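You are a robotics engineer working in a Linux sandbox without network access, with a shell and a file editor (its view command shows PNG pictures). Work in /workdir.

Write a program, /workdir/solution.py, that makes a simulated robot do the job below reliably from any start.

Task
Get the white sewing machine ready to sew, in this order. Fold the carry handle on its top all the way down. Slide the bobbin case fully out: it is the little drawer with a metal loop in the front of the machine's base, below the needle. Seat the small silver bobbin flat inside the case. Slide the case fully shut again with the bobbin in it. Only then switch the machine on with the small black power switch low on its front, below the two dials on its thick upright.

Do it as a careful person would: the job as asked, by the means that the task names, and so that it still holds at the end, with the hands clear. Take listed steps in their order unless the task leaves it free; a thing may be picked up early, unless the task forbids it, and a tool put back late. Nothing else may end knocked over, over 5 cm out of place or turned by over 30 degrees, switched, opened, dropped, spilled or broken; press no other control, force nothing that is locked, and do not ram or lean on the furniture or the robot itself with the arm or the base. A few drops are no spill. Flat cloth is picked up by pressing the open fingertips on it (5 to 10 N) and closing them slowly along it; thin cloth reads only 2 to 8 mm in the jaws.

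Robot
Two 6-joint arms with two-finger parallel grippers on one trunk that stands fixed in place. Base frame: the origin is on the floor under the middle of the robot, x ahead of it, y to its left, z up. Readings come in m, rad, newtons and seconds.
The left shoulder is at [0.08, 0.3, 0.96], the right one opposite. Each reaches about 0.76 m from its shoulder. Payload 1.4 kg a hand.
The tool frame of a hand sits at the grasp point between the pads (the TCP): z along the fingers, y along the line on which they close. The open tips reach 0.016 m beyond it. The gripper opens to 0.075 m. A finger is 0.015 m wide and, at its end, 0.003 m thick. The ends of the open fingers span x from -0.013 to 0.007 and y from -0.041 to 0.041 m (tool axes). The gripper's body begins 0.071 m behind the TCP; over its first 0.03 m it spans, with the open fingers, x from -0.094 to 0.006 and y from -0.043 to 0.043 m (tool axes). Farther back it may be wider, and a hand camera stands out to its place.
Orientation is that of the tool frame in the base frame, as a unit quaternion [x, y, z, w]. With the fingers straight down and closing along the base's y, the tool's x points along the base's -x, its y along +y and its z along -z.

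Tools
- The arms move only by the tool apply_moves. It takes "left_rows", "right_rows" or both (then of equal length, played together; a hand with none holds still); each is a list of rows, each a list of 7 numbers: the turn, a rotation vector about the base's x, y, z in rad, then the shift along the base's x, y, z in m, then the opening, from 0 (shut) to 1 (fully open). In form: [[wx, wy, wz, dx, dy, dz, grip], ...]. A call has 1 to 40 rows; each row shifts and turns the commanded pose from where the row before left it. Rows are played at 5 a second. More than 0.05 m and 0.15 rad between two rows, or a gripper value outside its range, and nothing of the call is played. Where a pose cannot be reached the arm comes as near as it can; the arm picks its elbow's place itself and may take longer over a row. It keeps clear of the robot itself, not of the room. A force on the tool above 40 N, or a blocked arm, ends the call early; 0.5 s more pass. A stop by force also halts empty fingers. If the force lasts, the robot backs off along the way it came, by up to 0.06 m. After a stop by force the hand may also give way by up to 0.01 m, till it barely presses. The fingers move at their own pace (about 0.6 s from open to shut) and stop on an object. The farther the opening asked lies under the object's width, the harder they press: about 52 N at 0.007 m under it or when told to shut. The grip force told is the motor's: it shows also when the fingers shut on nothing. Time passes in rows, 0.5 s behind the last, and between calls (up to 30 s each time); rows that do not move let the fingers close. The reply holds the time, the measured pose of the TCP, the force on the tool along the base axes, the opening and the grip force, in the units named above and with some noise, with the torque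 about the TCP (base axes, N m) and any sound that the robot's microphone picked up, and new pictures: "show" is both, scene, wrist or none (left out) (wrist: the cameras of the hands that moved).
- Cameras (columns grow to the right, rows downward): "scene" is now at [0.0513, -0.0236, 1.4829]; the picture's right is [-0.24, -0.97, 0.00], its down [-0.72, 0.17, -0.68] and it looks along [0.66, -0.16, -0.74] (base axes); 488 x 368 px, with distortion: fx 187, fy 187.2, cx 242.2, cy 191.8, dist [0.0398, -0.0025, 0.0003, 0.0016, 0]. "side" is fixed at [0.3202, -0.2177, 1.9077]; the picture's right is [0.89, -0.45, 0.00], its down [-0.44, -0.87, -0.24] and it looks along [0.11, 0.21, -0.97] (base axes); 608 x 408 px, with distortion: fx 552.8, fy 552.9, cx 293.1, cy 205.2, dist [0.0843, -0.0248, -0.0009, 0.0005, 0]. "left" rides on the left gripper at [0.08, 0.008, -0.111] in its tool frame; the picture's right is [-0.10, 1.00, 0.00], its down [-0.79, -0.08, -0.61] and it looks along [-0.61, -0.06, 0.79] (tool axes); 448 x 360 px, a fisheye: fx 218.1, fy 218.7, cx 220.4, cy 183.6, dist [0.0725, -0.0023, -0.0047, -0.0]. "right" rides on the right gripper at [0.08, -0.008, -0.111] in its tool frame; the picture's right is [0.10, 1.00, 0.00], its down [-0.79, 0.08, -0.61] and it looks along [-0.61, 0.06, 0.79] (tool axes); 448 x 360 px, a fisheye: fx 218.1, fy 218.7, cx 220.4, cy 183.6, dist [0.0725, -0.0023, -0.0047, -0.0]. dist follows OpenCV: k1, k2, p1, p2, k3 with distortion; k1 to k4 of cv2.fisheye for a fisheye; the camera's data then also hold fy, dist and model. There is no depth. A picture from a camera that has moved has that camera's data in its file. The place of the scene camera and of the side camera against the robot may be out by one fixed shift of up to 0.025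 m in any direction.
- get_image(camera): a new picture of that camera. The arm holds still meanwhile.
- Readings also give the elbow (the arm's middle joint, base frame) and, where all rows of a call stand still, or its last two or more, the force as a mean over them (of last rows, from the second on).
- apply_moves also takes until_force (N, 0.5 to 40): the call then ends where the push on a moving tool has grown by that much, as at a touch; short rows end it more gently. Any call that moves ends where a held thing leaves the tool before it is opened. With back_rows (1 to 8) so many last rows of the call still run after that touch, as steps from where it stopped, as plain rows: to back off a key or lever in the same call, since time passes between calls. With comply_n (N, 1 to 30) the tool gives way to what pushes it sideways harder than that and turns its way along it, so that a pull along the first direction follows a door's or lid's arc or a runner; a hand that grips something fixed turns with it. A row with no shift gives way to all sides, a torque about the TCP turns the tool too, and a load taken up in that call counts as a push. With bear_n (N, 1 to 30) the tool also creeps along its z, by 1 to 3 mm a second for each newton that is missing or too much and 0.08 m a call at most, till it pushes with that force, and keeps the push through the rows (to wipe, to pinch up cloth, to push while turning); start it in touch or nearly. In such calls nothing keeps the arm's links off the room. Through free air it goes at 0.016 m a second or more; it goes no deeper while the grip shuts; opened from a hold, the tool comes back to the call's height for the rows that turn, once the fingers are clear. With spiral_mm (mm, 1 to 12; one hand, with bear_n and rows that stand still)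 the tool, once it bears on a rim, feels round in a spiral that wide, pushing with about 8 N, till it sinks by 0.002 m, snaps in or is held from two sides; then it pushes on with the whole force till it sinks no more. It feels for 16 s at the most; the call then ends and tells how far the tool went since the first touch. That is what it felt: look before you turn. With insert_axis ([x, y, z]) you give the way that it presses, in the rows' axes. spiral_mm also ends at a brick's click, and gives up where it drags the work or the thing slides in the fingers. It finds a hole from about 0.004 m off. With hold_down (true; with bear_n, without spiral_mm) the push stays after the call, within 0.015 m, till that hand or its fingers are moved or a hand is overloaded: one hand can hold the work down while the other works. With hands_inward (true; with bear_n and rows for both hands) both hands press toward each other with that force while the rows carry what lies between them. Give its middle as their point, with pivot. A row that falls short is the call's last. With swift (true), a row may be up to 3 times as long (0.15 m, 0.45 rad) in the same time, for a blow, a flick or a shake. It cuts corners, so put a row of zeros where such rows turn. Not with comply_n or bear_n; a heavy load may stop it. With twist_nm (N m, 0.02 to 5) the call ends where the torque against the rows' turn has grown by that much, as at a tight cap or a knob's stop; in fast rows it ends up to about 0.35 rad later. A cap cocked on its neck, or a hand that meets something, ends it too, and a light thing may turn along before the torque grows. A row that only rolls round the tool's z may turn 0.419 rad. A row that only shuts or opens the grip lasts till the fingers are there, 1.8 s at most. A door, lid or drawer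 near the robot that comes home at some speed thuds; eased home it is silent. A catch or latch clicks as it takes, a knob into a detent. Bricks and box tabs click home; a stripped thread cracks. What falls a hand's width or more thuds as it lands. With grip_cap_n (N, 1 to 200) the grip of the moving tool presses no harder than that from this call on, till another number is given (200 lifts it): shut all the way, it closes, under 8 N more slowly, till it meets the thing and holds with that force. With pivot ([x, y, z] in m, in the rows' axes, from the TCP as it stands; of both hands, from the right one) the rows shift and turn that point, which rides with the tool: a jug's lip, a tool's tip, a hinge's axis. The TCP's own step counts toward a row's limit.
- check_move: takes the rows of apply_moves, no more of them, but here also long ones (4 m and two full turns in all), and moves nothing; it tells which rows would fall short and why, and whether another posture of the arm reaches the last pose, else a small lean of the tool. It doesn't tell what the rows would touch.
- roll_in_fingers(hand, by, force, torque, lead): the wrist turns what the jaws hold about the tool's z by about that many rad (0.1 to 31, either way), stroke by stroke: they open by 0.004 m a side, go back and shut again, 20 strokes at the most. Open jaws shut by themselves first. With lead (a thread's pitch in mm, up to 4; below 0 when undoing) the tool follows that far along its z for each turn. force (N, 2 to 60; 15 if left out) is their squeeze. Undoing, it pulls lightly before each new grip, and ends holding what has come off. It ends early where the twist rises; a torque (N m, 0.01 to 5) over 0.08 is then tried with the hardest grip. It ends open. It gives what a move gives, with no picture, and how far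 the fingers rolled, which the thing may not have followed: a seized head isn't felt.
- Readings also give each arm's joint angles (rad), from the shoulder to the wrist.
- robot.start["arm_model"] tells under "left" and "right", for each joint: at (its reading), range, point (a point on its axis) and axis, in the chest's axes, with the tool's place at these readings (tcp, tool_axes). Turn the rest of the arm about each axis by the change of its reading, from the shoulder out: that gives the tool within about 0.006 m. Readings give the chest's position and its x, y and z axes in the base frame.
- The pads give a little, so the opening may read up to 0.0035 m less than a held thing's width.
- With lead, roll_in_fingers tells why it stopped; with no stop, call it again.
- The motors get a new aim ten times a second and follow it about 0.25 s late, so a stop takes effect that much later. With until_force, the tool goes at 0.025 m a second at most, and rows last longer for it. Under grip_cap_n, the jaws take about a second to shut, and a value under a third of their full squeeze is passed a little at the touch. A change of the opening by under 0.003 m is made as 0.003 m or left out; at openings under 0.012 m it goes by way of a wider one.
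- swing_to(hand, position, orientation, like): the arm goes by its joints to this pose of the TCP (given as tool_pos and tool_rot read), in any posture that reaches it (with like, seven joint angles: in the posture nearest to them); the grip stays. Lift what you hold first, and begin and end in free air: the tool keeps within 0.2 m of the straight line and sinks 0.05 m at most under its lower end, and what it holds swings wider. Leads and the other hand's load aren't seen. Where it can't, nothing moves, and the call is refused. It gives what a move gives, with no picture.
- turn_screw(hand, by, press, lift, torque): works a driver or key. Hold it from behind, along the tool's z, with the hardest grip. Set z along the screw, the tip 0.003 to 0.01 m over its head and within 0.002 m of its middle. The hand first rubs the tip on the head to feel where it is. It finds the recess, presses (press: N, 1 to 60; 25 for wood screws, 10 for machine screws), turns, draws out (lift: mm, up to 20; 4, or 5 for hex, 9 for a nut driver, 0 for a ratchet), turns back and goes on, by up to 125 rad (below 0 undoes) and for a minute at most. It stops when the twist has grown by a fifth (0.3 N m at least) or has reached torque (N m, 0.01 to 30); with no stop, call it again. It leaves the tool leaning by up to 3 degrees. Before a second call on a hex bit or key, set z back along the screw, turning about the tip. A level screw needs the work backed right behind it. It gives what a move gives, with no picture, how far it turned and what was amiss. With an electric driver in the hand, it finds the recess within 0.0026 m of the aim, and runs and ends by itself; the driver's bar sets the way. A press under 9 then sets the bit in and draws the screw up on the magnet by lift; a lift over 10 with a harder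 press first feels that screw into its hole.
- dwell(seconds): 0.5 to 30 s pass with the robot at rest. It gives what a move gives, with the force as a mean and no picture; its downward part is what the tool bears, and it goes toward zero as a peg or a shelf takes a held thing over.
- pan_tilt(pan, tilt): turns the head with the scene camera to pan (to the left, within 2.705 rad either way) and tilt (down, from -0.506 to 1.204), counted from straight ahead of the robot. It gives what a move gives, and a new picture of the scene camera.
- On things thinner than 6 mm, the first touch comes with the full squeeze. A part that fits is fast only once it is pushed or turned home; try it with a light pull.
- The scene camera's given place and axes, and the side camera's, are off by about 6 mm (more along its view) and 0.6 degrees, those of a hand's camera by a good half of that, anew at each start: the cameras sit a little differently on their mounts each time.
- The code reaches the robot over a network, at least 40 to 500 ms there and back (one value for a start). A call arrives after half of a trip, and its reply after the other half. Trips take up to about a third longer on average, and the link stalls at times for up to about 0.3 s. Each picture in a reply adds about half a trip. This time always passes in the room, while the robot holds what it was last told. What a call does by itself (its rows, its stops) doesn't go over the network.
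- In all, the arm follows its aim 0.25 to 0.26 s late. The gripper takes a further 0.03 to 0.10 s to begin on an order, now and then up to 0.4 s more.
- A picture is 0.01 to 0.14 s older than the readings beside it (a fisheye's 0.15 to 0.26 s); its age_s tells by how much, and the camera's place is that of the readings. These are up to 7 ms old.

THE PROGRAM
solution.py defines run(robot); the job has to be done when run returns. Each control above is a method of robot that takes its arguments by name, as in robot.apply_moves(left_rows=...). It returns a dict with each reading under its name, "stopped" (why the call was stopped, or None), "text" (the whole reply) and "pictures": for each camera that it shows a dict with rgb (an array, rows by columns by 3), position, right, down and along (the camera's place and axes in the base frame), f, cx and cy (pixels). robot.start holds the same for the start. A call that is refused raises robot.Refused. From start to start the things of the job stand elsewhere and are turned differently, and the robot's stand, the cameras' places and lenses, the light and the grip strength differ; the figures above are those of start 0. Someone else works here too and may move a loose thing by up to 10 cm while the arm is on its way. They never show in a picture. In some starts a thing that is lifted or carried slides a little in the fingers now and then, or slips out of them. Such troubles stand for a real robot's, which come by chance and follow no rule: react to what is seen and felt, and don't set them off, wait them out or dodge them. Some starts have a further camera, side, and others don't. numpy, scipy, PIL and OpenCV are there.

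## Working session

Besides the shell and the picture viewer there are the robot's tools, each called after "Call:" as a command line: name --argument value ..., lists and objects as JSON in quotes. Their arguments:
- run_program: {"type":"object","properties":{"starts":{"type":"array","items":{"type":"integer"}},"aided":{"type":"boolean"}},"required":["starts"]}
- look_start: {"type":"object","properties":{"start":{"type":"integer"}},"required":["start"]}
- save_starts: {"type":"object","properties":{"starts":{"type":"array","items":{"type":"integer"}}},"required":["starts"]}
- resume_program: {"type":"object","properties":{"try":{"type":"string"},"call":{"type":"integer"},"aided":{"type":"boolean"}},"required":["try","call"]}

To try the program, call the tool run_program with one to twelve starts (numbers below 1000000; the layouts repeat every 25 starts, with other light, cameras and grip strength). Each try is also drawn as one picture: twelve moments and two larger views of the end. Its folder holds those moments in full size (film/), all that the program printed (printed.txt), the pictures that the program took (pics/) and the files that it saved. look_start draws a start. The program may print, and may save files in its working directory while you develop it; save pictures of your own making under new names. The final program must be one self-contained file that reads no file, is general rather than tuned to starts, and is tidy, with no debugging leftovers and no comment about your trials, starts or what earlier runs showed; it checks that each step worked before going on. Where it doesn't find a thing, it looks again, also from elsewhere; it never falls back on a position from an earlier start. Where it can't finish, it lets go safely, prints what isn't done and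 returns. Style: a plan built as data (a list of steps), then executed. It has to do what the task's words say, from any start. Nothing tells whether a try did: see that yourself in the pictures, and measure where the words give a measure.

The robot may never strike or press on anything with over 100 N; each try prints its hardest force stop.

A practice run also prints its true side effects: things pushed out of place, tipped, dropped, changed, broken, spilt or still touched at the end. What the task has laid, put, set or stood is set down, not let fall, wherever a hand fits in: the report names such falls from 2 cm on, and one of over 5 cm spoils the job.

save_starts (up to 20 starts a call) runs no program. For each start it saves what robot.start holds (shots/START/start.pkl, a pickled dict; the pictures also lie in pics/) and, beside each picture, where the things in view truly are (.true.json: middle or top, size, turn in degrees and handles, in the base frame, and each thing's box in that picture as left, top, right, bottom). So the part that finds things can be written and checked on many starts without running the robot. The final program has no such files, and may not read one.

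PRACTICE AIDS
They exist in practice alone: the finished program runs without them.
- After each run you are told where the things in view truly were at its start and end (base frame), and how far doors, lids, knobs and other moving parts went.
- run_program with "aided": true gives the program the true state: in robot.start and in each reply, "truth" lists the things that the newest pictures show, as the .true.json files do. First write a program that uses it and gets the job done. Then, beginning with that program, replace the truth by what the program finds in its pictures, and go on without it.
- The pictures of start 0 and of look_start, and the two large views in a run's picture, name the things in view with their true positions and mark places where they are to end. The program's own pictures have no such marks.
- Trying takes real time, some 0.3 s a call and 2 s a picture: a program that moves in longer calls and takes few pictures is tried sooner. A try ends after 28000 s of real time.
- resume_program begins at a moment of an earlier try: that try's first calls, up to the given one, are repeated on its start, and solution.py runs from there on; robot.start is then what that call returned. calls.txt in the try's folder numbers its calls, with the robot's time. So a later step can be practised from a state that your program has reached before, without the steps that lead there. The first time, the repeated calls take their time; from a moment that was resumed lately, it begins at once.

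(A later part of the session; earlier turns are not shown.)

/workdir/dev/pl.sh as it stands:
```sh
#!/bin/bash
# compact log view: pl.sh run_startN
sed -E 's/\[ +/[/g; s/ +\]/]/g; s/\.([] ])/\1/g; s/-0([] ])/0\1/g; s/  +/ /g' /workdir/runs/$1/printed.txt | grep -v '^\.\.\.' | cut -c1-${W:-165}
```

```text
truly, at the start (base frame, m): sewing machine carry handle middle [0.654, -0.089, 1.095], turned to 0.0 degrees (shut 0.0, open 85.0); bobbin case middle [0.507, -0.052, 0.806], slid to 0.0 (shut 0.0, open 0.052); bobbin middle [0.288, 0.166, 0.776], turned -42.0 degrees; sewing machine bobbin case top [0.516, -0.042, 0.803], turned -45.0 degrees; sewing machine reverse key middle [0.532, -0.054, 0.955], slid to -0.0 (shut 0.0, open 0.003); sewing machine tension dial middle [0.564, -0.101, 1.02], turned to 50.0 degrees (shut 0.0, open 100.0); sewing machine start key middle [0.508, -0.03, 0.955], slid to -0.0 (shut 0.0, open 0.003); sewing machine length dial middle [0.691, -0.249, 0.92], turned to 100.0 degrees (shut 0.0, open 150.0); sewing machine stitch dial middle [0.691, -0.249, 0.995], turned to 0.0 degrees (shut 0.0, open 110.0); sewing machine middle [0.651, -0.099, 0.916], turned -45.0 degrees; presser foot lever middle [0.575, -0.017, 0.898], slid to 0.0 (shut 0.0, open 0.012); sewing machine plug middle [0.82, -0.367, 0.88], turned -135.0 degrees; sewing machine handwheel middle [0.804, -0.252, 0.995], turned to 0.0 degrees (shut 0.0, open 360.0); thread spool middle [0.753, -0.152, 1.09], turned 135.0 degrees; sewing machine cord middle [0.831, -0.303, 0.789]
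truly, at the end (base frame, m): sewing machine carry handle middle [0.632, -0.11, 1.067], turned to 85.0 degrees (shut 0.0, open 85.0); bobbin case middle [0.507, -0.052, 0.806], slid to 0.0 (shut 0.0, open 0.052); bobbin middle [0.519, -0.046, 0.809], turned -56.0 degrees; sewing machine bobbin case top [0.516, -0.042, 0.803], turned -45.0 degrees; sewing machine power middle [0.717, -0.266, 0.865], slid to 0.01 (shut 0.0, open 0.01); sewing machine start key middle [0.508, -0.03, 0.955], slid to -0.0 (shut 0.0, open 0.003); sewing machine reverse key middle [0.533, -0.054, 0.955], slid to -0.0 (shut 0.0, open 0.003); presser foot lever middle [0.575, -0.017, 0.897], slid to 0.0007 (shut 0.0, open 0.012); sewing machine length dial middle [0.691, -0.249, 0.92], turned to 100.0 degrees (shut 0.0, open 150.0); sewing machine tension dial middle [0.564, -0.101, 1.02], turned to 50.0 degrees (shut 0.0, open 100.0); sewing machine stitch dial middle [0.691, -0.249, 0.995], turned to 0.0 degrees (shut 0.0, open 110.0); sewing machine middle [0.651, -0.099, 0.916], turned -45.0 degrees; sewing machine plug middle [0.82, -0.367, 0.88], turned -135.0 degrees; sewing machine handwheel middle [0.804, -0.252, 0.995], turned to -0.0 degrees (shut 0.0, open 360.0); sewing machine cord middle [0.831, -0.303, 0.789]; thread spool middle [0.753, -0.152, 1.09], turned 135.0 degrees
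truly, parts that move: sewing machine carry handle turns from 0 (shut) to 85 (open) degrees: 0 at the start, 0 to 85 on the way, 85 at the end; bobbin case slides from 0 (shut) to 52 (open) mm: 0 at the start, 0 to 52 on the way, 0 at the end; sewing machine reverse key slides from 0 (shut) to 3 (open) mm: -0 at the start, -0 to -0 on the way, -0 at the end; sewing machine tension dial turns from 0 (shut) to 100 (open) degrees: 50 at the start, 50 to 50 on the way, 50 at the end; sewing machine start key slides from 0 (shut) to 3 (open) mm: -0 at the start, -0 to -0 on the way, -0 at the end; sewing machine length dial turns from 0 (shut) to 150 (open) degrees: 100 at the start, 100 to 100 on the way, 100 at the end; sewing machine stitch dial turns from 0 (shut) to 110 (open) degrees: 0 at the start, 0 to 0 on the way, 0 at the end; presser foot lever slides from 0 (shut) to 12 (open) mm: 0 at the start, 0 to 0.7 on the way, 0.7 at the end
The sewing machine is ready to sew.

start 441001: the program ran to its end; ended at 283 s after 249 calls; force stops 0; side effects: none; picture: runs/027_start441001/film.png
truly, at the start (base frame, m): sewing machine carry handle middle [0.583, -0.018, 1.095], turned to 0.0 degrees (shut 0.0, open 85.0); bobbin case middle [0.436, 0.019, 0.806], slid to 0.0 (shut 0.0, open 0.052); bobbin middle [0.342, 0.13, 0.776], turned -170.0 degrees; sewing machine bobbin case top [0.445, 0.028, 0.803], turned -45.0 degrees; sewing machine length dial middle [0.621, -0.178, 0.92], turned to 100.0 degrees (shut 0.0, open 150.0); sewing machine start key middle [0.437, 0.041, 0.955], slid to -0.0 (shut 0.0, open 0.003); presser foot lever middle [0.504, 0.053, 0.898], slid to 0.0 (shut 0.0, open 0.012); sewing machine stitch dial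 middle [0.62, -0.179, 0.995], turned to 0.0 degrees (shut 0.0, open 110.0); sewing machine reverse key middle [0.462, 0.016, 0.955], slid to -0.0 (shut 0.0, open 0.003); sewing machine tension dial middle [0.493, -0.03, 1.02], turned to 50.0 degrees (shut 0.0, open 100.0); sewing machine middle [0.58, -0.028, 0.916], turned -45.0 degrees; sewing machine plug middle [0.749, -0.296, 0.88], turned -135.0 degrees; sewing machine handwheel middle [0.733, -0.181, 0.995], turned to 0.0 degrees (shut 0.0, open 360.0); sewing machine cord middle [0.76, -0.232, 0.789]; thread spool middle [0.682, -0.081, 1.09], turned 135.0 degrees
truly, at the end (base frame, m): sewing machine carry handle middle [0.562, -0.04, 1.067], turned to 85.0 degrees (shut 0.0, open 85.0); bobbin case middle [0.436, 0.019, 0.806], slid to 0.0 (shut 0.0, open 0.052); bobbin middle [0.446, 0.025, 0.809], turned 172.0 degrees; sewing machine bobbin case top [0.446, 0.028, 0.803], turned -45.0 degrees; sewing machine power middle [0.646, -0.195, 0.865], slid to 0.01 (shut 0.0, open 0.01); sewing machine start key middle [0.437, 0.041, 0.955], slid to -0.0 (shut 0.0, open 0.003); sewing machine reverse key middle [0.462, 0.016, 0.955], slid to -0.0 (shut 0.0, open 0.003); presser foot lever middle [0.505, 0.053, 0.897], slid to 0.0009 (shut 0.0, open 0.012); sewing machine length dial middle [0.621, -0.178, 0.92], turned to 100.0 degrees (shut 0.0, open 150.0); sewing machine stitch dial middle [0.621, -0.179, 0.995], turned to 0.0 degrees (shut 0.0, open 110.0); sewing machine tension dial middle [0.493, -0.03, 1.02], turned to 50.0 degrees (shut 0.0, open 100.0); sewing machine middle [0.58, -0.028, 0.916], turned -45.0 degrees; sewing machine handwheel middle [0.733, -0.181, 0.995], turned to -0.0 degrees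 (shut 0.0, open 360.0); sewing machine plug middle [0.749, -0.296, 0.88], turned -135.0 degrees; thread spool middle [0.682, -0.081, 1.09], turned 135.0 degrees; sewing machine cord middle [0.76, -0.232, 0.789]
truly, parts that move: sewing machine carry handle turns from 0 (shut) to 85 (open) degrees: 0 at the start, 0 to 85 on the way, 85 at the end; bobbin case slides from 0 (shut) to 52 (open) mm: 0 at the start, 0 to 52 on the way, 0 at the end; sewing machine length dial turns from 0 (shut) to 150 (open) degrees: 100 at the start, 100 to 100 on the way, 100 at the end; sewing machine start key slides from 0 (shut) to 3 (open) mm: -0 at the start, -0 to -0 on the way, -0 at the end; presser foot lever slides from 0 (shut) to 12 (open) mm: 0 at the start, 0 to 0.9 on the way, 0.9 at the end; sewing machine stitch dial turns from 0 (shut) to 110 (open) degrees: 0 at the start, 0 to 0 on the way, 0 at the end; sewing machine reverse key slides from 0 (shut) to 3 (open) mm: -0 at the start, -0 to -0 on the way, -0 at the end; sewing machine tension dial turns from 0 (shut) to 100 (open) degrees: 50 at the start, 50 to 50 on the way, 50 at the end
The sewing machine is ready to sew.

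start 552019: the program ran to its end; ended at 287 s after 237 calls; force stops 0; side effects: none; picture: runs/027_start552019/film.png
truly, at the start (base frame, m): sewing machine carry handle middle [0.619, -0.053, 1.095], turned to 0.0 degrees (shut 0.0, open 85.0); bobbin case middle [0.472, -0.016, 0.806], slid to 0.0 (shut 0.0, open 0.052); bobbin middle [0.346, 0.144, 0.776], turned -172.0 degrees; sewing machine bobbin case top [0.481, -0.007, 0.803], turned -45.0 degrees; sewing machine length dial middle [0.656, -0.214, 0.92], turned to 100.0 degrees (shut 0.0, open 150.0); sewing machine stitch dial middle [0.656, -0.214, 0.995], turned to 0.0 degrees (shut 0.0, open 110.0); sewing machine tension dial middle [0.529, -0.065, 1.02], turned to 50.0 degrees (shut 0.0, open 100.0); sewing machine reverse key middle [0.497, -0.019, 0.955], slid to -0.0 (shut 0.0, open 0.003); sewing machine start key middle [0.472, 0.006, 0.955], slid to -0.0 (shut 0.0, open 0.003); presser foot lever middle [0.54, 0.018, 0.898], slid to 0.0 (shut 0.0, open 0.012); sewing machine middle [0.615, -0.064, 0.916], turned -45.0 degrees; sewing machine plug middle [0.784, -0.332, 0.88], turned -135.0 degrees; sewing machine handwheel middle [0.768, -0.217, 0.995], turned to 0.0 degrees (shut 0.0, open 360.0); sewing machine cord middle [0.795, -0.268, 0.789]; thread spool middle [0.718, -0.117, 1.09], turned 135.0 degrees
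truly, at the end (base frame, m): sewing machine carry handle middle [0.597, -0.075, 1.067], turned to 85.0 degrees (shut 0.0, open 85.0); bobbin case middle [0.472, -0.016, 0.806], slid to 0.0 (shut 0.0, open 0.052); bobbin middle [0.48, -0.007, 0.809], turned 170.0 degrees; sewing machine bobbin case top [0.481, -0.007, 0.803], turned -45.0 degrees; sewing machine power middle [0.681, -0.231, 0.865], slid to 0.0099 (shut 0.0, open 0.01); sewing machine start key middle [0.472, 0.006, 0.955], slid to -0.0 (shut 0.0, open 0.003); sewing machine reverse key middle [0.497, -0.019, 0.955], slid to -0.0 (shut 0.0, open 0.003); presser foot lever middle [0.54, 0.018, 0.897], slid to 0.0009 (shut 0.0, open 0.012); sewing machine length dial middle [0.656, -0.214, 0.92], turned to 100.0 degrees (shut 0.0, open 150.0); sewing machine stitch dial middle [0.656, -0.214, 0.995], turned to 0.0 degrees (shut 0.0, open 110.0); sewing machine tension dial middle [0.529, -0.065, 1.02], turned to 50.0 degrees (shut 0.0, open 100.0); sewing machine middle [0.615, -0.064, 0.916], turned -45.0 degrees; sewing machine plug middle [0.784, -0.332, 0.88], turned -135.0 degrees; sewing machine handwheel middle [0.768, -0.217, 0.995], turned to -0.0 degrees (shut 0.0, open 360.0); thread spool middle [0.718, -0.117, 1.09], turned 135.0 degrees; sewing machine cord middle [0.795, -0.268, 0.789]
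truly, parts that move: sewing machine carry handle turns from 0 (shut) to 85 (open) degrees: 0 at the start, 0 to 85 on the way, 85 at the end; bobbin case slides from 0 (shut) to 52 (open) mm: 0 at the start, 0 to 52 on the way, 0 at the end; sewing machine length dial turns from 0 (shut) to 150 (open) degrees: 100 at the start, 100 to 100 on the way, 100 at the end; sewing machine stitch dial turns from 0 (shut) to 110 (open) degrees: 0 at the start, 0 to 0 on the way, 0 at the end; sewing machine tension dial turns from 0 (shut) to 100 (open) degrees: 50 at the start, 50 to 50 on the way, 50 at the end; sewing machine reverse key slides from 0 (shut) to 3 (open) mm: -0 at the start, -0 to -0 on the way, -0 at the end; sewing machine start key slides from 0 (shut) to 3 (open) mm: -0 at the start, -0 to -0 on the way, -0 at the end; presser foot lever slides from 0 (shut) to 12 (open) mm: 0 at the start, 0 to 0.9 on the way, 0.9 at the end
The sewing machine is ready to sew.
```

```bash
cd /workdir; md5sum solution.py runs/027_start219016/solution.py; ls runs/027_start219016 runs/027_start219016/film; head -c 600 runs/027_start219016/calls.txt; echo; grep -il 'thud\|heard' runs/027*/calls.txt; grep -n 'swing_to' runs/027_start219016/calls.txt | cut -c1-160; n=$(grep -n 'swing_to' runs/027_start219016/calls.txt | sed -n 3p | cut -d: -f1); sed -n "$((n-14)),$((n+8))p" runs/027_start219016/calls.txt | cut -c1-200; W=140 dev/pl.sh 026_start1016 | sed -n '/== slide the bobbin case out/,/== seat/p' | grep -v look
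```

```text
1d51292ac7b2b0903aa3fbf58f852b03  solution.py
1d51292ac7b2b0903aa3fbf58f852b03  runs/027_start219016/solution.py
runs/027_start219016:
calls.txt
film
film.png
pics
printed.txt
solution.py

runs/027_start219016/film:
00_0s.png
01_11s.png
02_24s.png
03_42s.png
04_59s.png
05_79s.png
06_92s.png
07_111s.png
08_130s.png
09_160s.png
10_178s.png
11_203s.png
1 1.1 s pan_tilt
2 2.8 s swing_to
3 3.5 s swing_to
4 3.7 s check_move
5 5.8 s apply_moves
6 5.9 s get_image
7 6.1 s get_image
8 6.3 s check_move
9 7.5 s apply_moves
10 7.6 s get_image
11 9.2 s apply_moves
12 9.3 s check_move
13 11.5 s apply_moves
14 11.5 s get_image
15 11.9 s check_move
16 13.2 s apply_moves
17 13.3 s get_image
18 15.5 s apply_moves
19 16.3 s apply_moves
20 17.9 s apply_moves
21 18.8 s apply_moves
22 19.6 s apply_moves
23 20.4 s apply_moves
24 21.2 s apply_moves
25 22.0 s apply_moves
26 22.8 s apply_moves
27 23.6 s apply_moves
28 24.3 s apply_moves
29 25.3 s apply_moves
30 26.
2:2 2.8 s swing_to
3:3 3.5 s swing_to
40:40 37.6 s swing_to
41:41 38.4 s swing_to
42:42 39.2 s swing_to
26 22.8 s apply_moves
27 23.6 s apply_moves
28 24.3 s apply_moves
29 25.3 s apply_moves
30 26.9 s apply_moves
31 28.3 s apply_moves
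32 28.4 s check_move
33 30.4 s apply_moves
34 30.4 s get_image
35 30.8 s check_move
36 33.0 s apply_moves
37 34.3 s apply_moves
38 34.5 s check_move
39 36.8 s apply_moves
40 37.6 s swing_to
41 38.4 s swing_to
42 39.2 s swing_to
43 40.2 s apply_moves
44 40.6 s check_move
45 42.0 s apply_moves
46 42.0 s get_image
47 42.4 s check_move
48 43.8 s apply_moves
== slide the bobbin case out 34.0
38 open l at[-266.1 97.5 123.6] F[0 0 0] w0.02
 short the arm would meet the robot's body; sh
 short the arm would meet the robot's body; sh
 short the arm would meet the robot's body; sh
 short the arm would meet the robot's body; sh
42 travel l at[-266.1 97.5 123.6] F[0 0 0] w0.02
44 travel l at[-263.6 -139.3 177.8] miss[-3.6 0.7 -2.2][-0.2 0.8 -0.4] F[0.1 -0.4 2.1] w0.02
47 travel l at[-170 -140.8 106.2] miss[1.1 0 3.8][-0.3 -0.1 -0.1] F[1.1 0.5 -2.1] w0.02
 read case_edges 0.5
51 guide l at[-140.5 -117.8 73.8] miss[0.6 0.5 0.4][-0.1 -0.2 -0.1] F[0.5 0.1 -0.6] w0.02
 read case_edges 0.0
55 guide l at[-141.6 -111.7 47.7] miss[-0.5 -0.9 0.3][-0.1 -0.1 -0.1] F[1.1 0.7 -2.6] w0.02
56 open l at[-141.5 -111.5 47.6] F[1.4 0.5 -3.3] w0.0072
 read case_edges 1.0
58 press2.0 l at[-140.9 -113.5 47.6] miss[0.3 -2.7 0][0 0.2 -1.3] F[0.5 -1.5 -1.5] w0.0071
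 read case_edges 1.0
60 press3.0 l at[-141.3 -111.5 47.4] miss[-0.1 -0.6 -0.2][0.1 0.3 -1.2] F[0.2 -3.2 -0.4] w0.0071
 read case_edges 1.0
62 press4.0 l at[-141.3 -112.4 47.8] miss[-0.1 -1.4 0.2][0.2 0.2 -1.1] F[0.5 -3.9 -1.3] w0.007
 read case_edges 2.0
64 press5.0 l at[-141.1 -114.5 47.4] miss[0.1 -2.6 -0.2][0.1 0.3 -1.5] F[0.5 -4.7 -1.5] w0.007
 read case_edges 3.5
66 press6.0 l at[-141.1 -118.6 47.6] miss[0.1 -4.7 0][-0.5 0 -1.5] F[0.3 -5.2 -1] w0.007
 read case_edges 9.0
68 press6.0 l at[-141.3 -127.7 48.1] miss[-0.1 -8.3 0.5][-1.1 -0.1 -1.8] F[0.8 -4.2 -2.1] w0.007
 read case_edges 17.5
70 press5.5 l at[-141.1 -135.1 47.7] miss[0.1 -7.3 0.1][-1.3 -0.3 -1.5] F[-0.1 -4.2 0] w0.007
 read case_edges 25.0
72 press5.0 l at[-140.7 -143.3 47.7] miss[0.4 -8 0.1][-1.5 -0.6 -1.7] F[-0.7 -3.7 0.7] w0.007
 read case_edges 33.5
74 press4.5 l at[-141.1 -150.9 48.5] miss[0.1 -7.1 1][-1.4 -0.8 -1.7] F[-1 -3.5 1.3] w0.007
 read case_edges 41.0
76 press4.0 l at[-140.3 -162.2 48.9] miss[0.8 -0.4 1.3][-0.3 -0.5 -1] F[-1.1 -4.5 1.6] w0.0069
 read case_edges 52.0
78 press3.5 l at[-141 -162.5 48.7] miss[0.1 -0.7 1.1][-0.3 -0.5 -1.2] F[-1.2 -4 1.8] w0.0069
 read case_edges 52.0
80 press4.5 l at[-141.1 -163 48.8] miss[0.1 -0.4 1.2][-0.2 -0.2 -1] F[-0.6 -4.9 0.9] w0.0069
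 read case_edges 52.0
83 open l at[-140.9 -160.1 48] F[-0.9 -0.9 1.3] w0.0199
 read case_edges 52.0
== seat the bobbin in the case 74.3
```

View /workdir/runs/027_start219016/film.png

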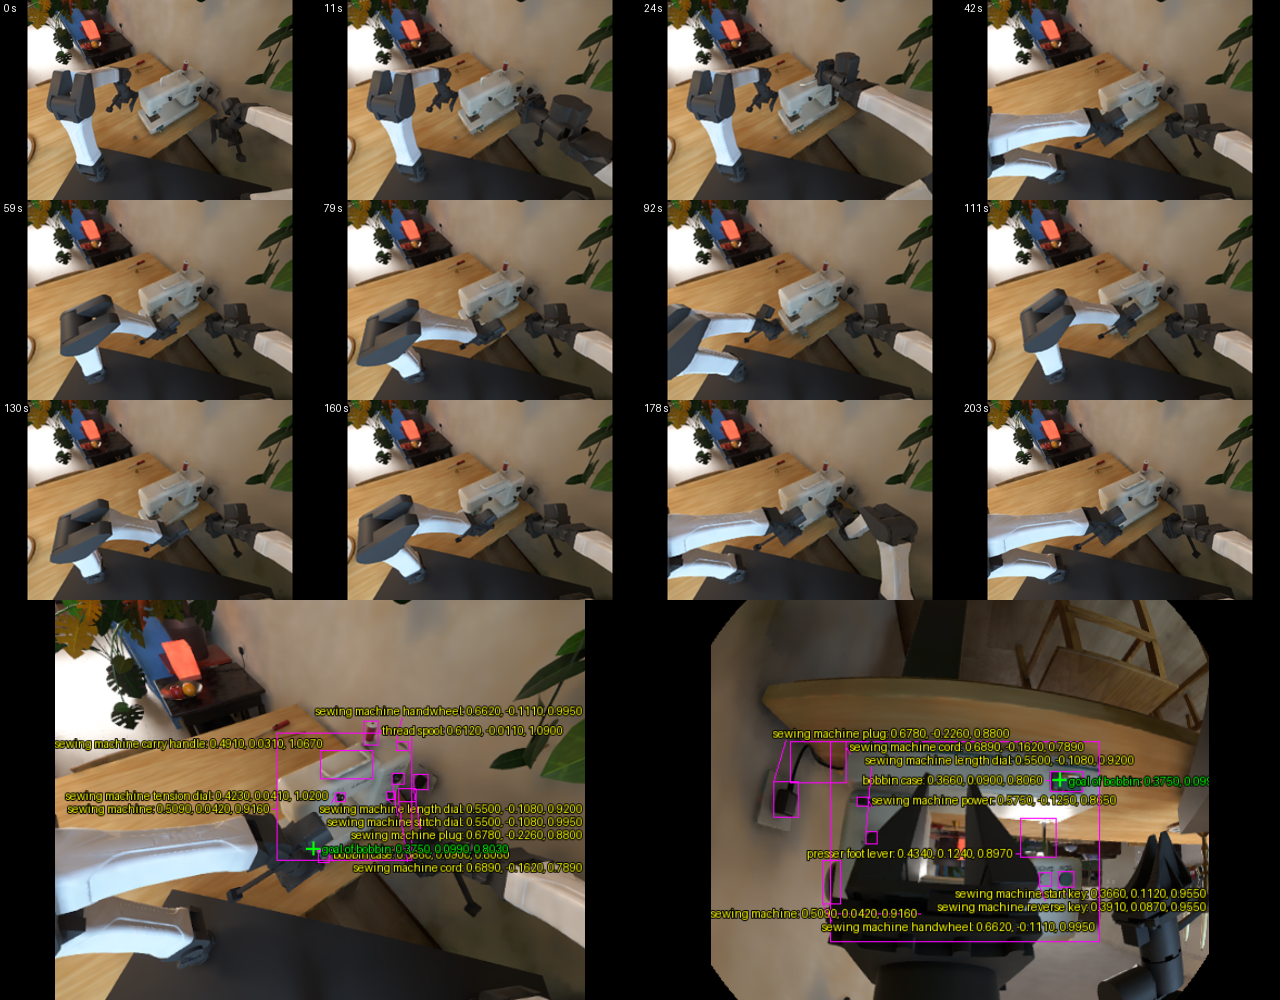

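Call:
run_program --starts '[663002,774005,885008,996009,7011,18014,29016,130017,241018,352020,463022,574024]'

```text
start 663002: the program ran to its end; ended at 240 s after 297 calls; force stops 0; side effects: none; picture: runs/028_start663002/film.png
truly, at the start (base frame, m): sewing machine carry handle middle [0.583, -0.018, 1.095], turned to 0.0 degrees (shut 0.0, open 85.0); bobbin case middle [0.436, 0.019, 0.806], slid to 0.0 (shut 0.0, open 0.052); bobbin middle [0.218, 0.233, 0.776], turned 162.0 degrees; sewing machine bobbin case top [0.445, 0.028, 0.803], turned -45.0 degrees; sewing machine length dial middle [0.621, -0.178, 0.92], turned to 100.0 degrees (shut 0.0, open 150.0); sewing machine start key middle [0.437, 0.041, 0.955], slid to -0.0 (shut 0.0, open 0.003); presser foot lever middle [0.504, 0.053, 0.898], slid to 0.0 (shut 0.0, open 0.012); sewing machine stitch dial middle [0.62, -0.179, 0.995], turned to 0.0 degrees (shut 0.0, open 110.0); sewing machine reverse key middle [0.462, 0.016, 0.955], slid to -0.0 (shut 0.0, open 0.003); sewing machine tension dial middle [0.493, -0.03, 1.02], turned to 50.0 degrees (shut 0.0, open 100.0); sewing machine middle [0.58, -0.028, 0.916], turned -45.0 degrees; sewing machine plug middle [0.749, -0.296, 0.88], turned -135.0 degrees; sewing machine handwheel middle [0.733, -0.181, 0.995], turned to 0.0 degrees (shut 0.0, open 360.0); sewing machine cord middle [0.76, -0.232, 0.789]; thread spool middle [0.682, -0.081, 1.09], turned 135.0 degrees
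truly, at the end (base frame, m): sewing machine carry handle middle [0.562, -0.04, 1.067], turned to 85.0 degrees (shut 0.0, open 85.0); bobbin case middle [0.436, 0.019, 0.806], slid to 0.0 (shut 0.0, open 0.052); bobbin middle [0.447, 0.028, 0.809], turned 162.0 degrees; sewing machine bobbin case top [0.446, 0.028, 0.803], turned -45.0 degrees; sewing machine power middle [0.646, -0.195, 0.865], slid to 0.0099 (shut 0.0, open 0.01); sewing machine start key middle [0.437, 0.041, 0.955], slid to -0.0 (shut 0.0, open 0.003); sewing machine reverse key middle [0.462, 0.016, 0.955], slid to -0.0 (shut 0.0, open 0.003); presser foot lever middle [0.505, 0.053, 0.897], slid to 0.0008 (shut 0.0, open 0.012); sewing machine length dial middle [0.621, -0.179, 0.92], turned to 100.0 degrees (shut 0.0, open 150.0); sewing machine stitch dial middle [0.621, -0.179, 0.995], turned to 0.0 degrees (shut 0.0, open 110.0); sewing machine tension dial middle [0.493, -0.03, 1.02], turned to 50.0 degrees (shut 0.0, open 100.0); sewing machine middle [0.58, -0.028, 0.916], turned -45.0 degrees; sewing machine plug middle [0.749, -0.296, 0.88], turned -135.0 degrees; sewing machine handwheel middle [0.733, -0.181, 0.995], turned to -0.0 degrees (shut 0.0, open 360.0); thread spool middle [0.682, -0.081, 1.09], turned 135.0 degrees; sewing machine cord middle [0.76, -0.232, 0.789]
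truly, parts that move: sewing machine carry handle turns from 0 (shut) to 85 (open) degrees: 0 at the start, 0 to 85 on the way, 85 at the end; bobbin case slides from 0 (shut) to 52 (open) mm: 0 at the start, 0 to 52 on the way, 0 at the end; sewing machine length dial turns from 0 (shut) to 150 (open) degrees: 100 at the start, 100 to 100 on the way, 100 at the end; sewing machine start key slides from 0 (shut) to 3 (open) mm: -0 at the start, -0 to -0 on the way, -0 at the end; presser foot lever slides from 0 (shut) to 12 (open) mm: 0 at the start, 0 to 0.8 on the way, 0.8 at the end; sewing machine stitch dial turns from 0 (shut) to 110 (open) degrees: 0 at the start, 0 to 0 on the way, 0 at the end; sewing machine reverse key slides from 0 (shut) to 3 (open) mm: -0 at the start, -0 to -0 on the way, -0 at the end; sewing machine tension dial turns from 0 (shut) to 100 (open) degrees: 50 at the start, 50 to 50 on the way, 50 at the end
The sewing machine is ready to sew.

start 774005: the program ran to its end; ended at 232 s after 233 calls; force stops 0; side effects: none; picture: runs/028_start774005/film.png
truly, at the start (base frame, m): sewing machine carry handle middle [0.583, -0.018, 1.095], turned to 0.0 degrees (shut 0.0, open 85.0); bobbin case middle [0.436, 0.019, 0.806], slid to 0.0 (shut 0.0, open 0.052); bobbin middle [0.284, 0.187, 0.776], turned -10.0 degrees; sewing machine bobbin case top [0.445, 0.028, 0.803], turned -45.0 degrees; sewing machine length dial middle [0.621, -0.178, 0.92], turned to 100.0 degrees (shut 0.0, open 150.0); presser foot lever middle [0.504, 0.053, 0.898], slid to 0.0 (shut 0.0, open 0.012); sewing machine start key middle [0.437, 0.041, 0.955], slid to -0.0 (shut 0.0, open 0.003); sewing machine stitch dial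 middle [0.62, -0.179, 0.995], turned to 0.0 degrees (shut 0.0, open 110.0); sewing machine reverse key middle [0.462, 0.016, 0.955], slid to -0.0 (shut 0.0, open 0.003); sewing machine tension dial middle [0.493, -0.03, 1.02], turned to 50.0 degrees (shut 0.0, open 100.0); sewing machine middle [0.58, -0.028, 0.916], turned -45.0 degrees; sewing machine plug middle [0.749, -0.296, 0.88], turned -135.0 degrees; sewing machine handwheel middle [0.733, -0.181, 0.995], turned to 0.0 degrees (shut 0.0, open 360.0); sewing machine cord middle [0.76, -0.232, 0.789]; thread spool middle [0.682, -0.081, 1.09], turned 135.0 degrees
truly, at the end (base frame, m): sewing machine carry handle middle [0.562, -0.04, 1.067], turned to 85.0 degrees (shut 0.0, open 85.0); bobbin case middle [0.436, 0.019, 0.806], slid to 0.0 (shut 0.0, open 0.052); bobbin middle [0.448, 0.025, 0.809], turned -29.0 degrees; sewing machine bobbin case top [0.445, 0.028, 0.803], turned -45.0 degrees; sewing machine power middle [0.646, -0.195, 0.865], slid to 0.01 (shut 0.0, open 0.01); sewing machine start key middle [0.437, 0.041, 0.955], slid to -0.0 (shut 0.0, open 0.003); sewing machine reverse key middle [0.462, 0.016, 0.955], slid to -0.0 (shut 0.0, open 0.003); presser foot lever middle [0.505, 0.053, 0.897], slid to 0.0007 (shut 0.0, open 0.012); sewing machine length dial middle [0.621, -0.178, 0.92], turned to 100.0 degrees (shut 0.0, open 150.0); sewing machine tension dial middle [0.493, -0.03, 1.02], turned to 50.0 degrees (shut 0.0, open 100.0); sewing machine stitch dial middle [0.62, -0.179, 0.995], turned to 0.0 degrees (shut 0.0, open 110.0); sewing machine middle [0.58, -0.028, 0.916], turned -45.0 degrees; sewing machine plug middle [0.749, -0.296, 0.88], turned -135.0 degrees; sewing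 machine handwheel middle [0.733, -0.181, 0.995], turned to -0.0 degrees (shut 0.0, open 360.0); thread spool middle [0.682, -0.081, 1.09], turned 135.0 degrees; sewing machine cord middle [0.76, -0.232, 0.789]
truly, parts that move: sewing machine carry handle turns from 0 (shut) to 85 (open) degrees: 0 at the start, 0 to 85 on the way, 85 at the end; bobbin case slides from 0 (shut) to 52 (open) mm: 0 at the start, 0 to 52 on the way, 0 at the end; sewing machine length dial turns from 0 (shut) to 150 (open) degrees: 100 at the start, 100 to 100 on the way, 100 at the end; presser foot lever slides from 0 (shut) to 12 (open) mm: 0 at the start, 0 to 0.7 on the way, 0.7 at the end; sewing machine start key slides from 0 (shut) to 3 (open) mm: -0 at the start, -0 to -0 on the way, -0 at the end; sewing machine stitch dial turns from 0 (shut) to 110 (open) degrees: 0 at the start, 0 to 0 on the way, 0 at the end; sewing machine reverse key slides from 0 (shut) to 3 (open) mm: -0 at the start, -0 to -0 on the way, -0 at the end; sewing machine tension dial turns from 0 (shut) to 100 (open) degrees: 50 at the start, 50 to 50 on the way, 50 at the end
The sewing machine is ready to sew.

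start 885008: the program ran to its end; ended at 281 s after 228 calls; force stops 0; side effects: none; picture: runs/028_start885008/film.png
truly, at the start (base frame, m): sewing machine carry handle middle [0.583, -0.018, 1.095], turned to 0.0 degrees (shut 0.0, open 85.0); bobbin case middle [0.436, 0.019, 0.806], slid to 0.0 (shut 0.0, open 0.052); bobbin middle [0.334, 0.117, 0.776], turned 143.0 degrees; sewing machine bobbin case top [0.445, 0.028, 0.803], turned -45.0 degrees; sewing machine power middle [0.639, -0.188, 0.865], slid to 0.0 (shut 0.0, open 0.01); sewing machine length dial middle [0.621, -0.178, 0.92], turned to 100.0 degrees (shut 0.0, open 150.0); presser foot lever middle [0.504, 0.053, 0.898], slid to 0.0 (shut 0.0, open 0.012); sewing machine start key middle [0.437, 0.041, 0.955], slid to -0.0 (shut 0.0, open 0.003); sewing machine stitch dial middle [0.62, -0.179, 0.995], turned to 0.0 degrees (shut 0.0, open 110.0); sewing machine reverse key middle [0.462, 0.016, 0.955], slid to -0.0 (shut 0.0, open 0.003); sewing machine tension dial middle [0.493, -0.03, 1.02], turned to 50.0 degrees (shut 0.0, open 100.0); sewing machine middle [0.58, -0.028, 0.916], turned -45.0 degrees; sewing machine plug middle [0.749, -0.296, 0.88], turned -135.0 degrees; sewing machine handwheel middle [0.733, -0.181, 0.995], turned to 0.0 degrees (shut 0.0, open 360.0); sewing machine cord middle [0.76, -0.232, 0.789]; thread spool middle [0.682, -0.081, 1.09], turned 135.0 degrees
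truly, at the end (base frame, m): sewing machine carry handle middle [0.562, -0.04, 1.067], turned to 85.0 degrees (shut 0.0, open 85.0); bobbin case middle [0.436, 0.019, 0.806], slid to 0.0 (shut 0.0, open 0.052); bobbin middle [0.443, 0.029, 0.809], turned 133.0 degrees; sewing machine bobbin case top [0.445, 0.028, 0.803], turned -45.0 degrees; sewing machine power middle [0.646, -0.195, 0.865], slid to 0.0099 (shut 0.0, open 0.01); sewing machine start key middle [0.437, 0.041, 0.955], slid to -0.0 (shut 0.0, open 0.003); sewing machine reverse key middle [0.462, 0.016, 0.955], slid to -0.0 (shut 0.0, open 0.003); presser foot lever middle [0.505, 0.053, 0.897], slid to 0.0009 (shut 0.0, open 0.012); sewing machine length dial middle [0.621, -0.178, 0.92], turned to 100.0 degrees (shut 0.0, open 150.0); sewing machine tension dial middle [0.493, -0.03, 1.02], turned to 50.0 degrees (shut 0.0, open 100.0); sewing machine stitch dial middle [0.62, -0.179, 0.995], turned to 0.0 degrees (shut 0.0, open 110.0); sewing machine middle [0.58, -0.028, 0.916], turned -45.0 degrees; sewing machine handwheel middle [0.733, -0.181, 0.995], turned to -0.0 degrees (shut 0.0, open 360.0); sewing machine plug middle [0.749, -0.296, 0.88], turned -135.0 degrees; thread spool middle [0.682, -0.081, 1.09], turned 135.0 degrees; sewing machine cord middle [0.76, -0.232, 0.789]
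truly, parts that move: sewing machine carry handle turns from 0 (shut) to 85 (open) degrees: 0 at the start, 0 to 85 on the way, 85 at the end; bobbin case slides from 0 (shut) to 52 (open) mm: 0 at the start, 0 to 52 on the way, 0 at the end; sewing machine power slides from 0 (shut) to 10 (open) mm: 0 at the start, 0 to 10 on the way, 9.9 at the end; sewing machine length dial turns from 0 (shut) to 150 (open) degrees: 100 at the start, 100 to 100 on the way, 100 at the end; presser foot lever slides from 0 (shut) to 12 (open) mm: 0 at the start, 0 to 0.9 on the way, 0.9 at the end; sewing machine start key slides from 0 (shut) to 3 (open) mm: -0 at the start, -0 to -0 on the way, -0 at the end; sewing machine stitch dial turns from 0 (shut) to 110 (open) degrees: 0 at the start, 0 to 0 on the way, 0 at the end; sewing machine reverse key slides from 0 (shut) to 3 (open) mm: -0 at the start, -0 to -0 on the way, -0 at the end
The sewing machine is ready to sew.

start 996009: the program ran to its end; ended at 201 s after 238 calls; force stops 0; side effects: none; picture: runs/028_start996009/film.png
truly, at the start (base frame, m): sewing machine carry handle middle [0.583, -0.018, 1.095], turned to 0.0 degrees (shut 0.0, open 85.0); bobbin case middle [0.436, 0.019, 0.806], slid to 0.0 (shut 0.0, open 0.052); bobbin middle [0.296, 0.187, 0.776], turned 74.0 degrees; sewing machine bobbin case top [0.445, 0.028, 0.803], turned -45.0 degrees; sewing machine power middle [0.639, -0.188, 0.865], slid to 0.0 (shut 0.0, open 0.01); sewing machine length dial middle [0.621, -0.178, 0.92], turned to 100.0 degrees (shut 0.0, open 150.0); presser foot lever middle [0.504, 0.053, 0.898], slid to 0.0 (shut 0.0, open 0.012); sewing machine start key middle [0.437, 0.041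, 0.955], slid to -0.0 (shut 0.0, open 0.003); sewing machine stitch dial middle [0.62, -0.179, 0.995], turned to 0.0 degrees (shut 0.0, open 110.0); sewing machine reverse key middle [0.462, 0.016, 0.955], slid to -0.0 (shut 0.0, open 0.003); sewing machine tension dial middle [0.493, -0.03, 1.02], turned to 50.0 degrees (shut 0.0, open 100.0); sewing machine middle [0.58, -0.028, 0.916], turned -45.0 degrees; sewing machine plug middle [0.749, -0.296, 0.88], turned -135.0 degrees; sewing machine handwheel middle [0.733, -0.181, 0.995], turned to 0.0 degrees (shut 0.0, open 360.0); sewing machine cord middle [0.76, -0.232, 0.789]; thread spool middle [0.682, -0.081, 1.09], turned 135.0 degrees
truly, at the end (base frame, m): sewing machine carry handle middle [0.562, -0.04, 1.067], turned to 85.0 degrees (shut 0.0, open 85.0); bobbin case middle [0.436, 0.019, 0.806], slid to 0.0 (shut 0.0, open 0.052); bobbin middle [0.447, 0.028, 0.809], turned 57.0 degrees; sewing machine bobbin case top [0.445, 0.028, 0.803], turned -45.0 degrees; sewing machine power middle [0.646, -0.195, 0.865], slid to 0.01 (shut 0.0, open 0.01); sewing machine start key middle [0.437, 0.041, 0.955], slid to -0.0 (shut 0.0, open 0.003); sewing machine reverse key middle [0.462, 0.016, 0.955], slid to -0.0 (shut 0.0, open 0.003); presser foot lever middle [0.505, 0.053, 0.897], slid to 0.0006 (shut 0.0, open 0.012); sewing machine length dial middle [0.621, -0.178, 0.92], turned to 100.0 degrees (shut 0.0, open 150.0); sewing machine stitch dial middle [0.62, -0.179, 0.995], turned to 0.0 degrees (shut 0.0, open 110.0); sewing machine tension dial middle [0.493, -0.03, 1.02], turned to 50.0 degrees (shut 0.0, open 100.0); sewing machine middle [0.58, -0.028, 0.916], turned -45.0 degrees; sewing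 machine plug middle [0.749, -0.296, 0.88], turned -135.0 degrees; sewing machine handwheel middle [0.733, -0.181, 0.995], turned to -0.0 degrees (shut 0.0, open 360.0); thread spool middle [0.682, -0.081, 1.09], turned 135.0 degrees; sewing machine cord middle [0.76, -0.232, 0.789]
truly, parts that move: sewing machine carry handle turns from 0 (shut) to 85 (open) degrees: 0 at the start, 0 to 85 on the way, 85 at the end; bobbin case slides from 0 (shut) to 52 (open) mm: 0 at the start, 0 to 52 on the way, 0 at the end; sewing machine power slides from 0 (shut) to 10 (open) mm: 0 at the start, 0 to 10 on the way, 10 at the end; sewing machine length dial turns from 0 (shut) to 150 (open) degrees: 100 at the start, 100 to 100 on the way, 100 at the end; presser foot lever slides from 0 (shut) to 12 (open) mm: 0 at the start, 0 to 0.6 on the way, 0.6 at the end; sewing machine start key slides from 0 (shut) to 3 (open) mm: -0 at the start, -0 to -0 on the way, -0 at the end; sewing machine stitch dial turns from 0 (shut) to 110 (open) degrees: 0 at the start, 0 to 0 on the way, 0 at the end; sewing machine reverse key slides from 0 (shut) to 3 (open) mm: -0 at the start, -0 to -0 on the way, -0 at the end
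The sewing machine is ready to sew.

start 7011: the program ran to its end; ended at 266 s after 242 calls; force stops 0; side effects: none; picture: runs/028_start7011/film.png
truly, at the start (base frame, m): sewing machine carry handle middle [0.583, -0.018, 1.095], turned to 0.0 degrees (shut 0.0, open 85.0); bobbin case middle [0.436, 0.019, 0.806], slid to 0.0 (shut 0.0, open 0.052); bobbin middle [0.311, 0.139, 0.776], turned -89.0 degrees; sewing machine bobbin case top [0.445, 0.028, 0.803], turned -45.0 degrees; sewing machine length dial middle [0.621, -0.178, 0.92], turned to 100.0 degrees (shut 0.0, open 150.0); presser foot lever middle [0.504, 0.053, 0.898], slid to 0.0 (shut 0.0, open 0.012); sewing machine start key middle [0.437, 0.041, 0.955], slid to -0.0 (shut 0.0, open 0.003); sewing machine stitch dial middle [0.62, -0.179, 0.995], turned to 0.0 degrees (shut 0.0, open 110.0); sewing machine reverse key middle [0.462, 0.016, 0.955], slid to -0.0 (shut 0.0, open 0.003); sewing machine tension dial middle [0.493, -0.03, 1.02], turned to 50.0 degrees (shut 0.0, open 100.0); sewing machine middle [0.58, -0.028, 0.916], turned -45.0 degrees; sewing machine plug middle [0.749, -0.296, 0.88], turned -135.0 degrees; sewing machine handwheel middle [0.733, -0.181, 0.995], turned to 0.0 degrees (shut 0.0, open 360.0); sewing machine cord middle [0.76, -0.232, 0.789]; thread spool middle [0.682, -0.081, 1.09], turned 135.0 degrees
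truly, at the end (base frame, m): sewing machine carry handle middle [0.562, -0.04, 1.067], turned to 85.0 degrees (shut 0.0, open 85.0); bobbin case middle [0.436, 0.019, 0.806], slid to 0.0 (shut 0.0, open 0.052); bobbin middle [0.444, 0.031, 0.809], turned -101.0 degrees; sewing machine bobbin case top [0.446, 0.028, 0.803], turned -45.0 degrees; sewing machine power middle [0.646, -0.195, 0.865], slid to 0.01 (shut 0.0, open 0.01); sewing machine start key middle [0.437, 0.041, 0.955], slid to -0.0 (shut 0.0, open 0.003); sewing machine reverse key middle [0.462, 0.016, 0.955], slid to -0.0 (shut 0.0, open 0.003); presser foot lever middle [0.505, 0.053, 0.897], slid to 0.0008 (shut 0.0, open 0.012); sewing machine length dial middle [0.621, -0.178, 0.92], turned to 100.0 degrees (shut 0.0, open 150.0); sewing machine tension dial middle [0.493, -0.03, 1.02], turned to 50.0 degrees (shut 0.0, open 100.0); sewing machine stitch dial middle [0.621, -0.179, 0.995], turned to 0.0 degrees (shut 0.0, open 110.0); sewing machine middle [0.58, -0.028, 0.916], turned -45.0 degrees; sewing machine plug middle [0.749, -0.296, 0.88], turned -135.0 degrees; sewing machine handwheel middle [0.733, -0.181, 0.995], turned to -0.0 degrees (shut 0.0, open 360.0); thread spool middle [0.682, -0.081, 1.09], turned 135.0 degrees; sewing machine cord middle [0.76, -0.232, 0.789]
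truly, parts that move: sewing machine carry handle turns from 0 (shut) to 85 (open) degrees: 0 at the start, 0 to 85 on the way, 85 at the end; bobbin case slides from 0 (shut) to 52 (open) mm: 0 at the start, 0 to 52 on the way, 0 at the end; sewing machine length dial turns from 0 (shut) to 150 (open) degrees: 100 at the start, 100 to 100 on the way, 100 at the end; presser foot lever slides from 0 (shut) to 12 (open) mm: 0 at the start, 0 to 0.8 on the way, 0.8 at the end; sewing machine start key slides from 0 (shut) to 3 (open) mm: -0 at the start, -0 to -0 on the way, -0 at the end; sewing machine stitch dial turns from 0 (shut) to 110 (open) degrees: 0 at the start, 0 to 0 on the way, 0 at the end; sewing machine reverse key slides from 0 (shut) to 3 (open) mm: -0 at the start, -0 to -0 on the way, -0 at the end; sewing machine tension dial turns from 0 (shut) to 100 (open) degrees: 50 at the start, 50 to 50 on the way, 50 at the end
The sewing machine is ready to sew.

start 18014: the program ran to its end; ended at 220 s after 243 calls; force stops 0; side effects: none; picture: runs/028_start18014/film.png
truly, at the start (base frame, m): sewing machine carry handle middle [0.654, -0.089, 1.095], turned to 0.0 degrees (shut 0.0, open 85.0); bobbin case middle [0.507, -0.052, 0.806], slid to 0.0 (shut 0.0, open 0.052); bobbin middle [0.33, 0.107, 0.776], turned 170.0 degrees; sewing machine bobbin case top [0.516, -0.042, 0.803], turned -45.0 degrees; sewing machine power middle [0.71, -0.259, 0.865], slid to 0.0 (shut 0.0, open 0.01); sewing machine reverse key middle [0.532, -0.054, 0.955], slid to -0.0 (shut 0.0, open 0.003); sewing machine tension dial middle [0.564, -0.101, 1.02], turned to 50.0 degrees (shut 0.0, open 100.0); sewing machine length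 dial middle [0.691, -0.249, 0.92], turned to 100.0 degrees (shut 0.0, open 150.0); sewing machine start key middle [0.508, -0.03, 0.955], slid to -0.0 (shut 0.0, open 0.003); sewing machine stitch dial middle [0.691, -0.249, 0.995], turned to 0.0 degrees (shut 0.0, open 110.0); sewing machine middle [0.651, -0.099, 0.916], turned -45.0 degrees; presser foot lever middle [0.575, -0.017, 0.898], slid to 0.0 (shut 0.0, open 0.012); sewing machine plug middle [0.82, -0.367, 0.88], turned -135.0 degrees; sewing machine handwheel middle [0.804, -0.252, 0.995], turned to 0.0 degrees (shut 0.0, open 360.0); thread spool middle [0.753, -0.152, 1.09], turned 135.0 degrees; sewing machine cord middle [0.831, -0.303, 0.789]
truly, at the end (base frame, m): sewing machine carry handle middle [0.633, -0.111, 1.067], turned to 85.0 degrees (shut 0.0, open 85.0); bobbin case middle [0.508, -0.053, 0.806], slid to 0.0 (shut 0.0, open 0.052); bobbin middle [0.515, -0.042, 0.809], turned 161.0 degrees; sewing machine bobbin case top [0.517, -0.044, 0.803], turned -45.0 degrees; sewing machine power middle [0.718, -0.267, 0.865], slid to 0.01 (shut 0.0, open 0.01); sewing machine start key middle [0.508, -0.031, 0.955], slid to -0.0 (shut 0.0, open 0.003); sewing machine reverse key middle [0.533, -0.056, 0.955], slid to -0.0 (shut 0.0, open 0.003); presser foot lever middle [0.576, -0.018, 0.897], slid to 0.0007 (shut 0.0, open 0.012); sewing machine length dial middle [0.693, -0.25, 0.92], turned to 100.0 degrees (shut 0.0, open 150.0); sewing machine stitch dial middle [0.693, -0.25, 0.995], turned to 0.0 degrees (shut 0.0, open 110.0); sewing machine tension dial middle [0.565, -0.102, 1.02], turned to 50.0 degrees (shut 0.0, open 100.0); sewing machine middle [0.652, -0.1, 0.916], turned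 -45.0 degrees; sewing machine plug middle [0.82, -0.367, 0.88], turned -135.0 degrees; sewing machine handwheel middle [0.805, -0.252, 0.995], turned to -0.0 degrees (shut 0.0, open 360.0); thread spool middle [0.754, -0.152, 1.09], turned 135.0 degrees; sewing machine cord middle [0.831, -0.303, 0.789]
truly, parts that move: sewing machine carry handle turns from 0 (shut) to 85 (open) degrees: 0 at the start, 0 to 85 on the way, 85 at the end; bobbin case slides from 0 (shut) to 52 (open) mm: 0 at the start, 0 to 52 on the way, 0 at the end; sewing machine power slides from 0 (shut) to 10 (open) mm: 0 at the start, 0 to 10 on the way, 10 at the end; sewing machine reverse key slides from 0 (shut) to 3 (open) mm: -0 at the start, -0 to -0 on the way, -0 at the end; sewing machine tension dial turns from 0 (shut) to 100 (open) degrees: 50 at the start, 50 to 50 on the way, 50 at the end; sewing machine length dial turns from 0 (shut) to 150 (open) degrees: 100 at the start, 100 to 100 on the way, 100 at the end; sewing machine start key slides from 0 (shut) to 3 (open) mm: -0 at the start, -0 to -0 on the way, -0 at the end; sewing machine stitch dial turns from 0 (shut) to 110 (open) degrees: 0 at the start, 0 to 0 on the way, 0 at the end
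The sewing machine is ready to sew.

start 29016: the program ran to its end; ended at 218 s after 246 calls; force stops 0; side effects: none; picture: runs/028_start29016/film.png
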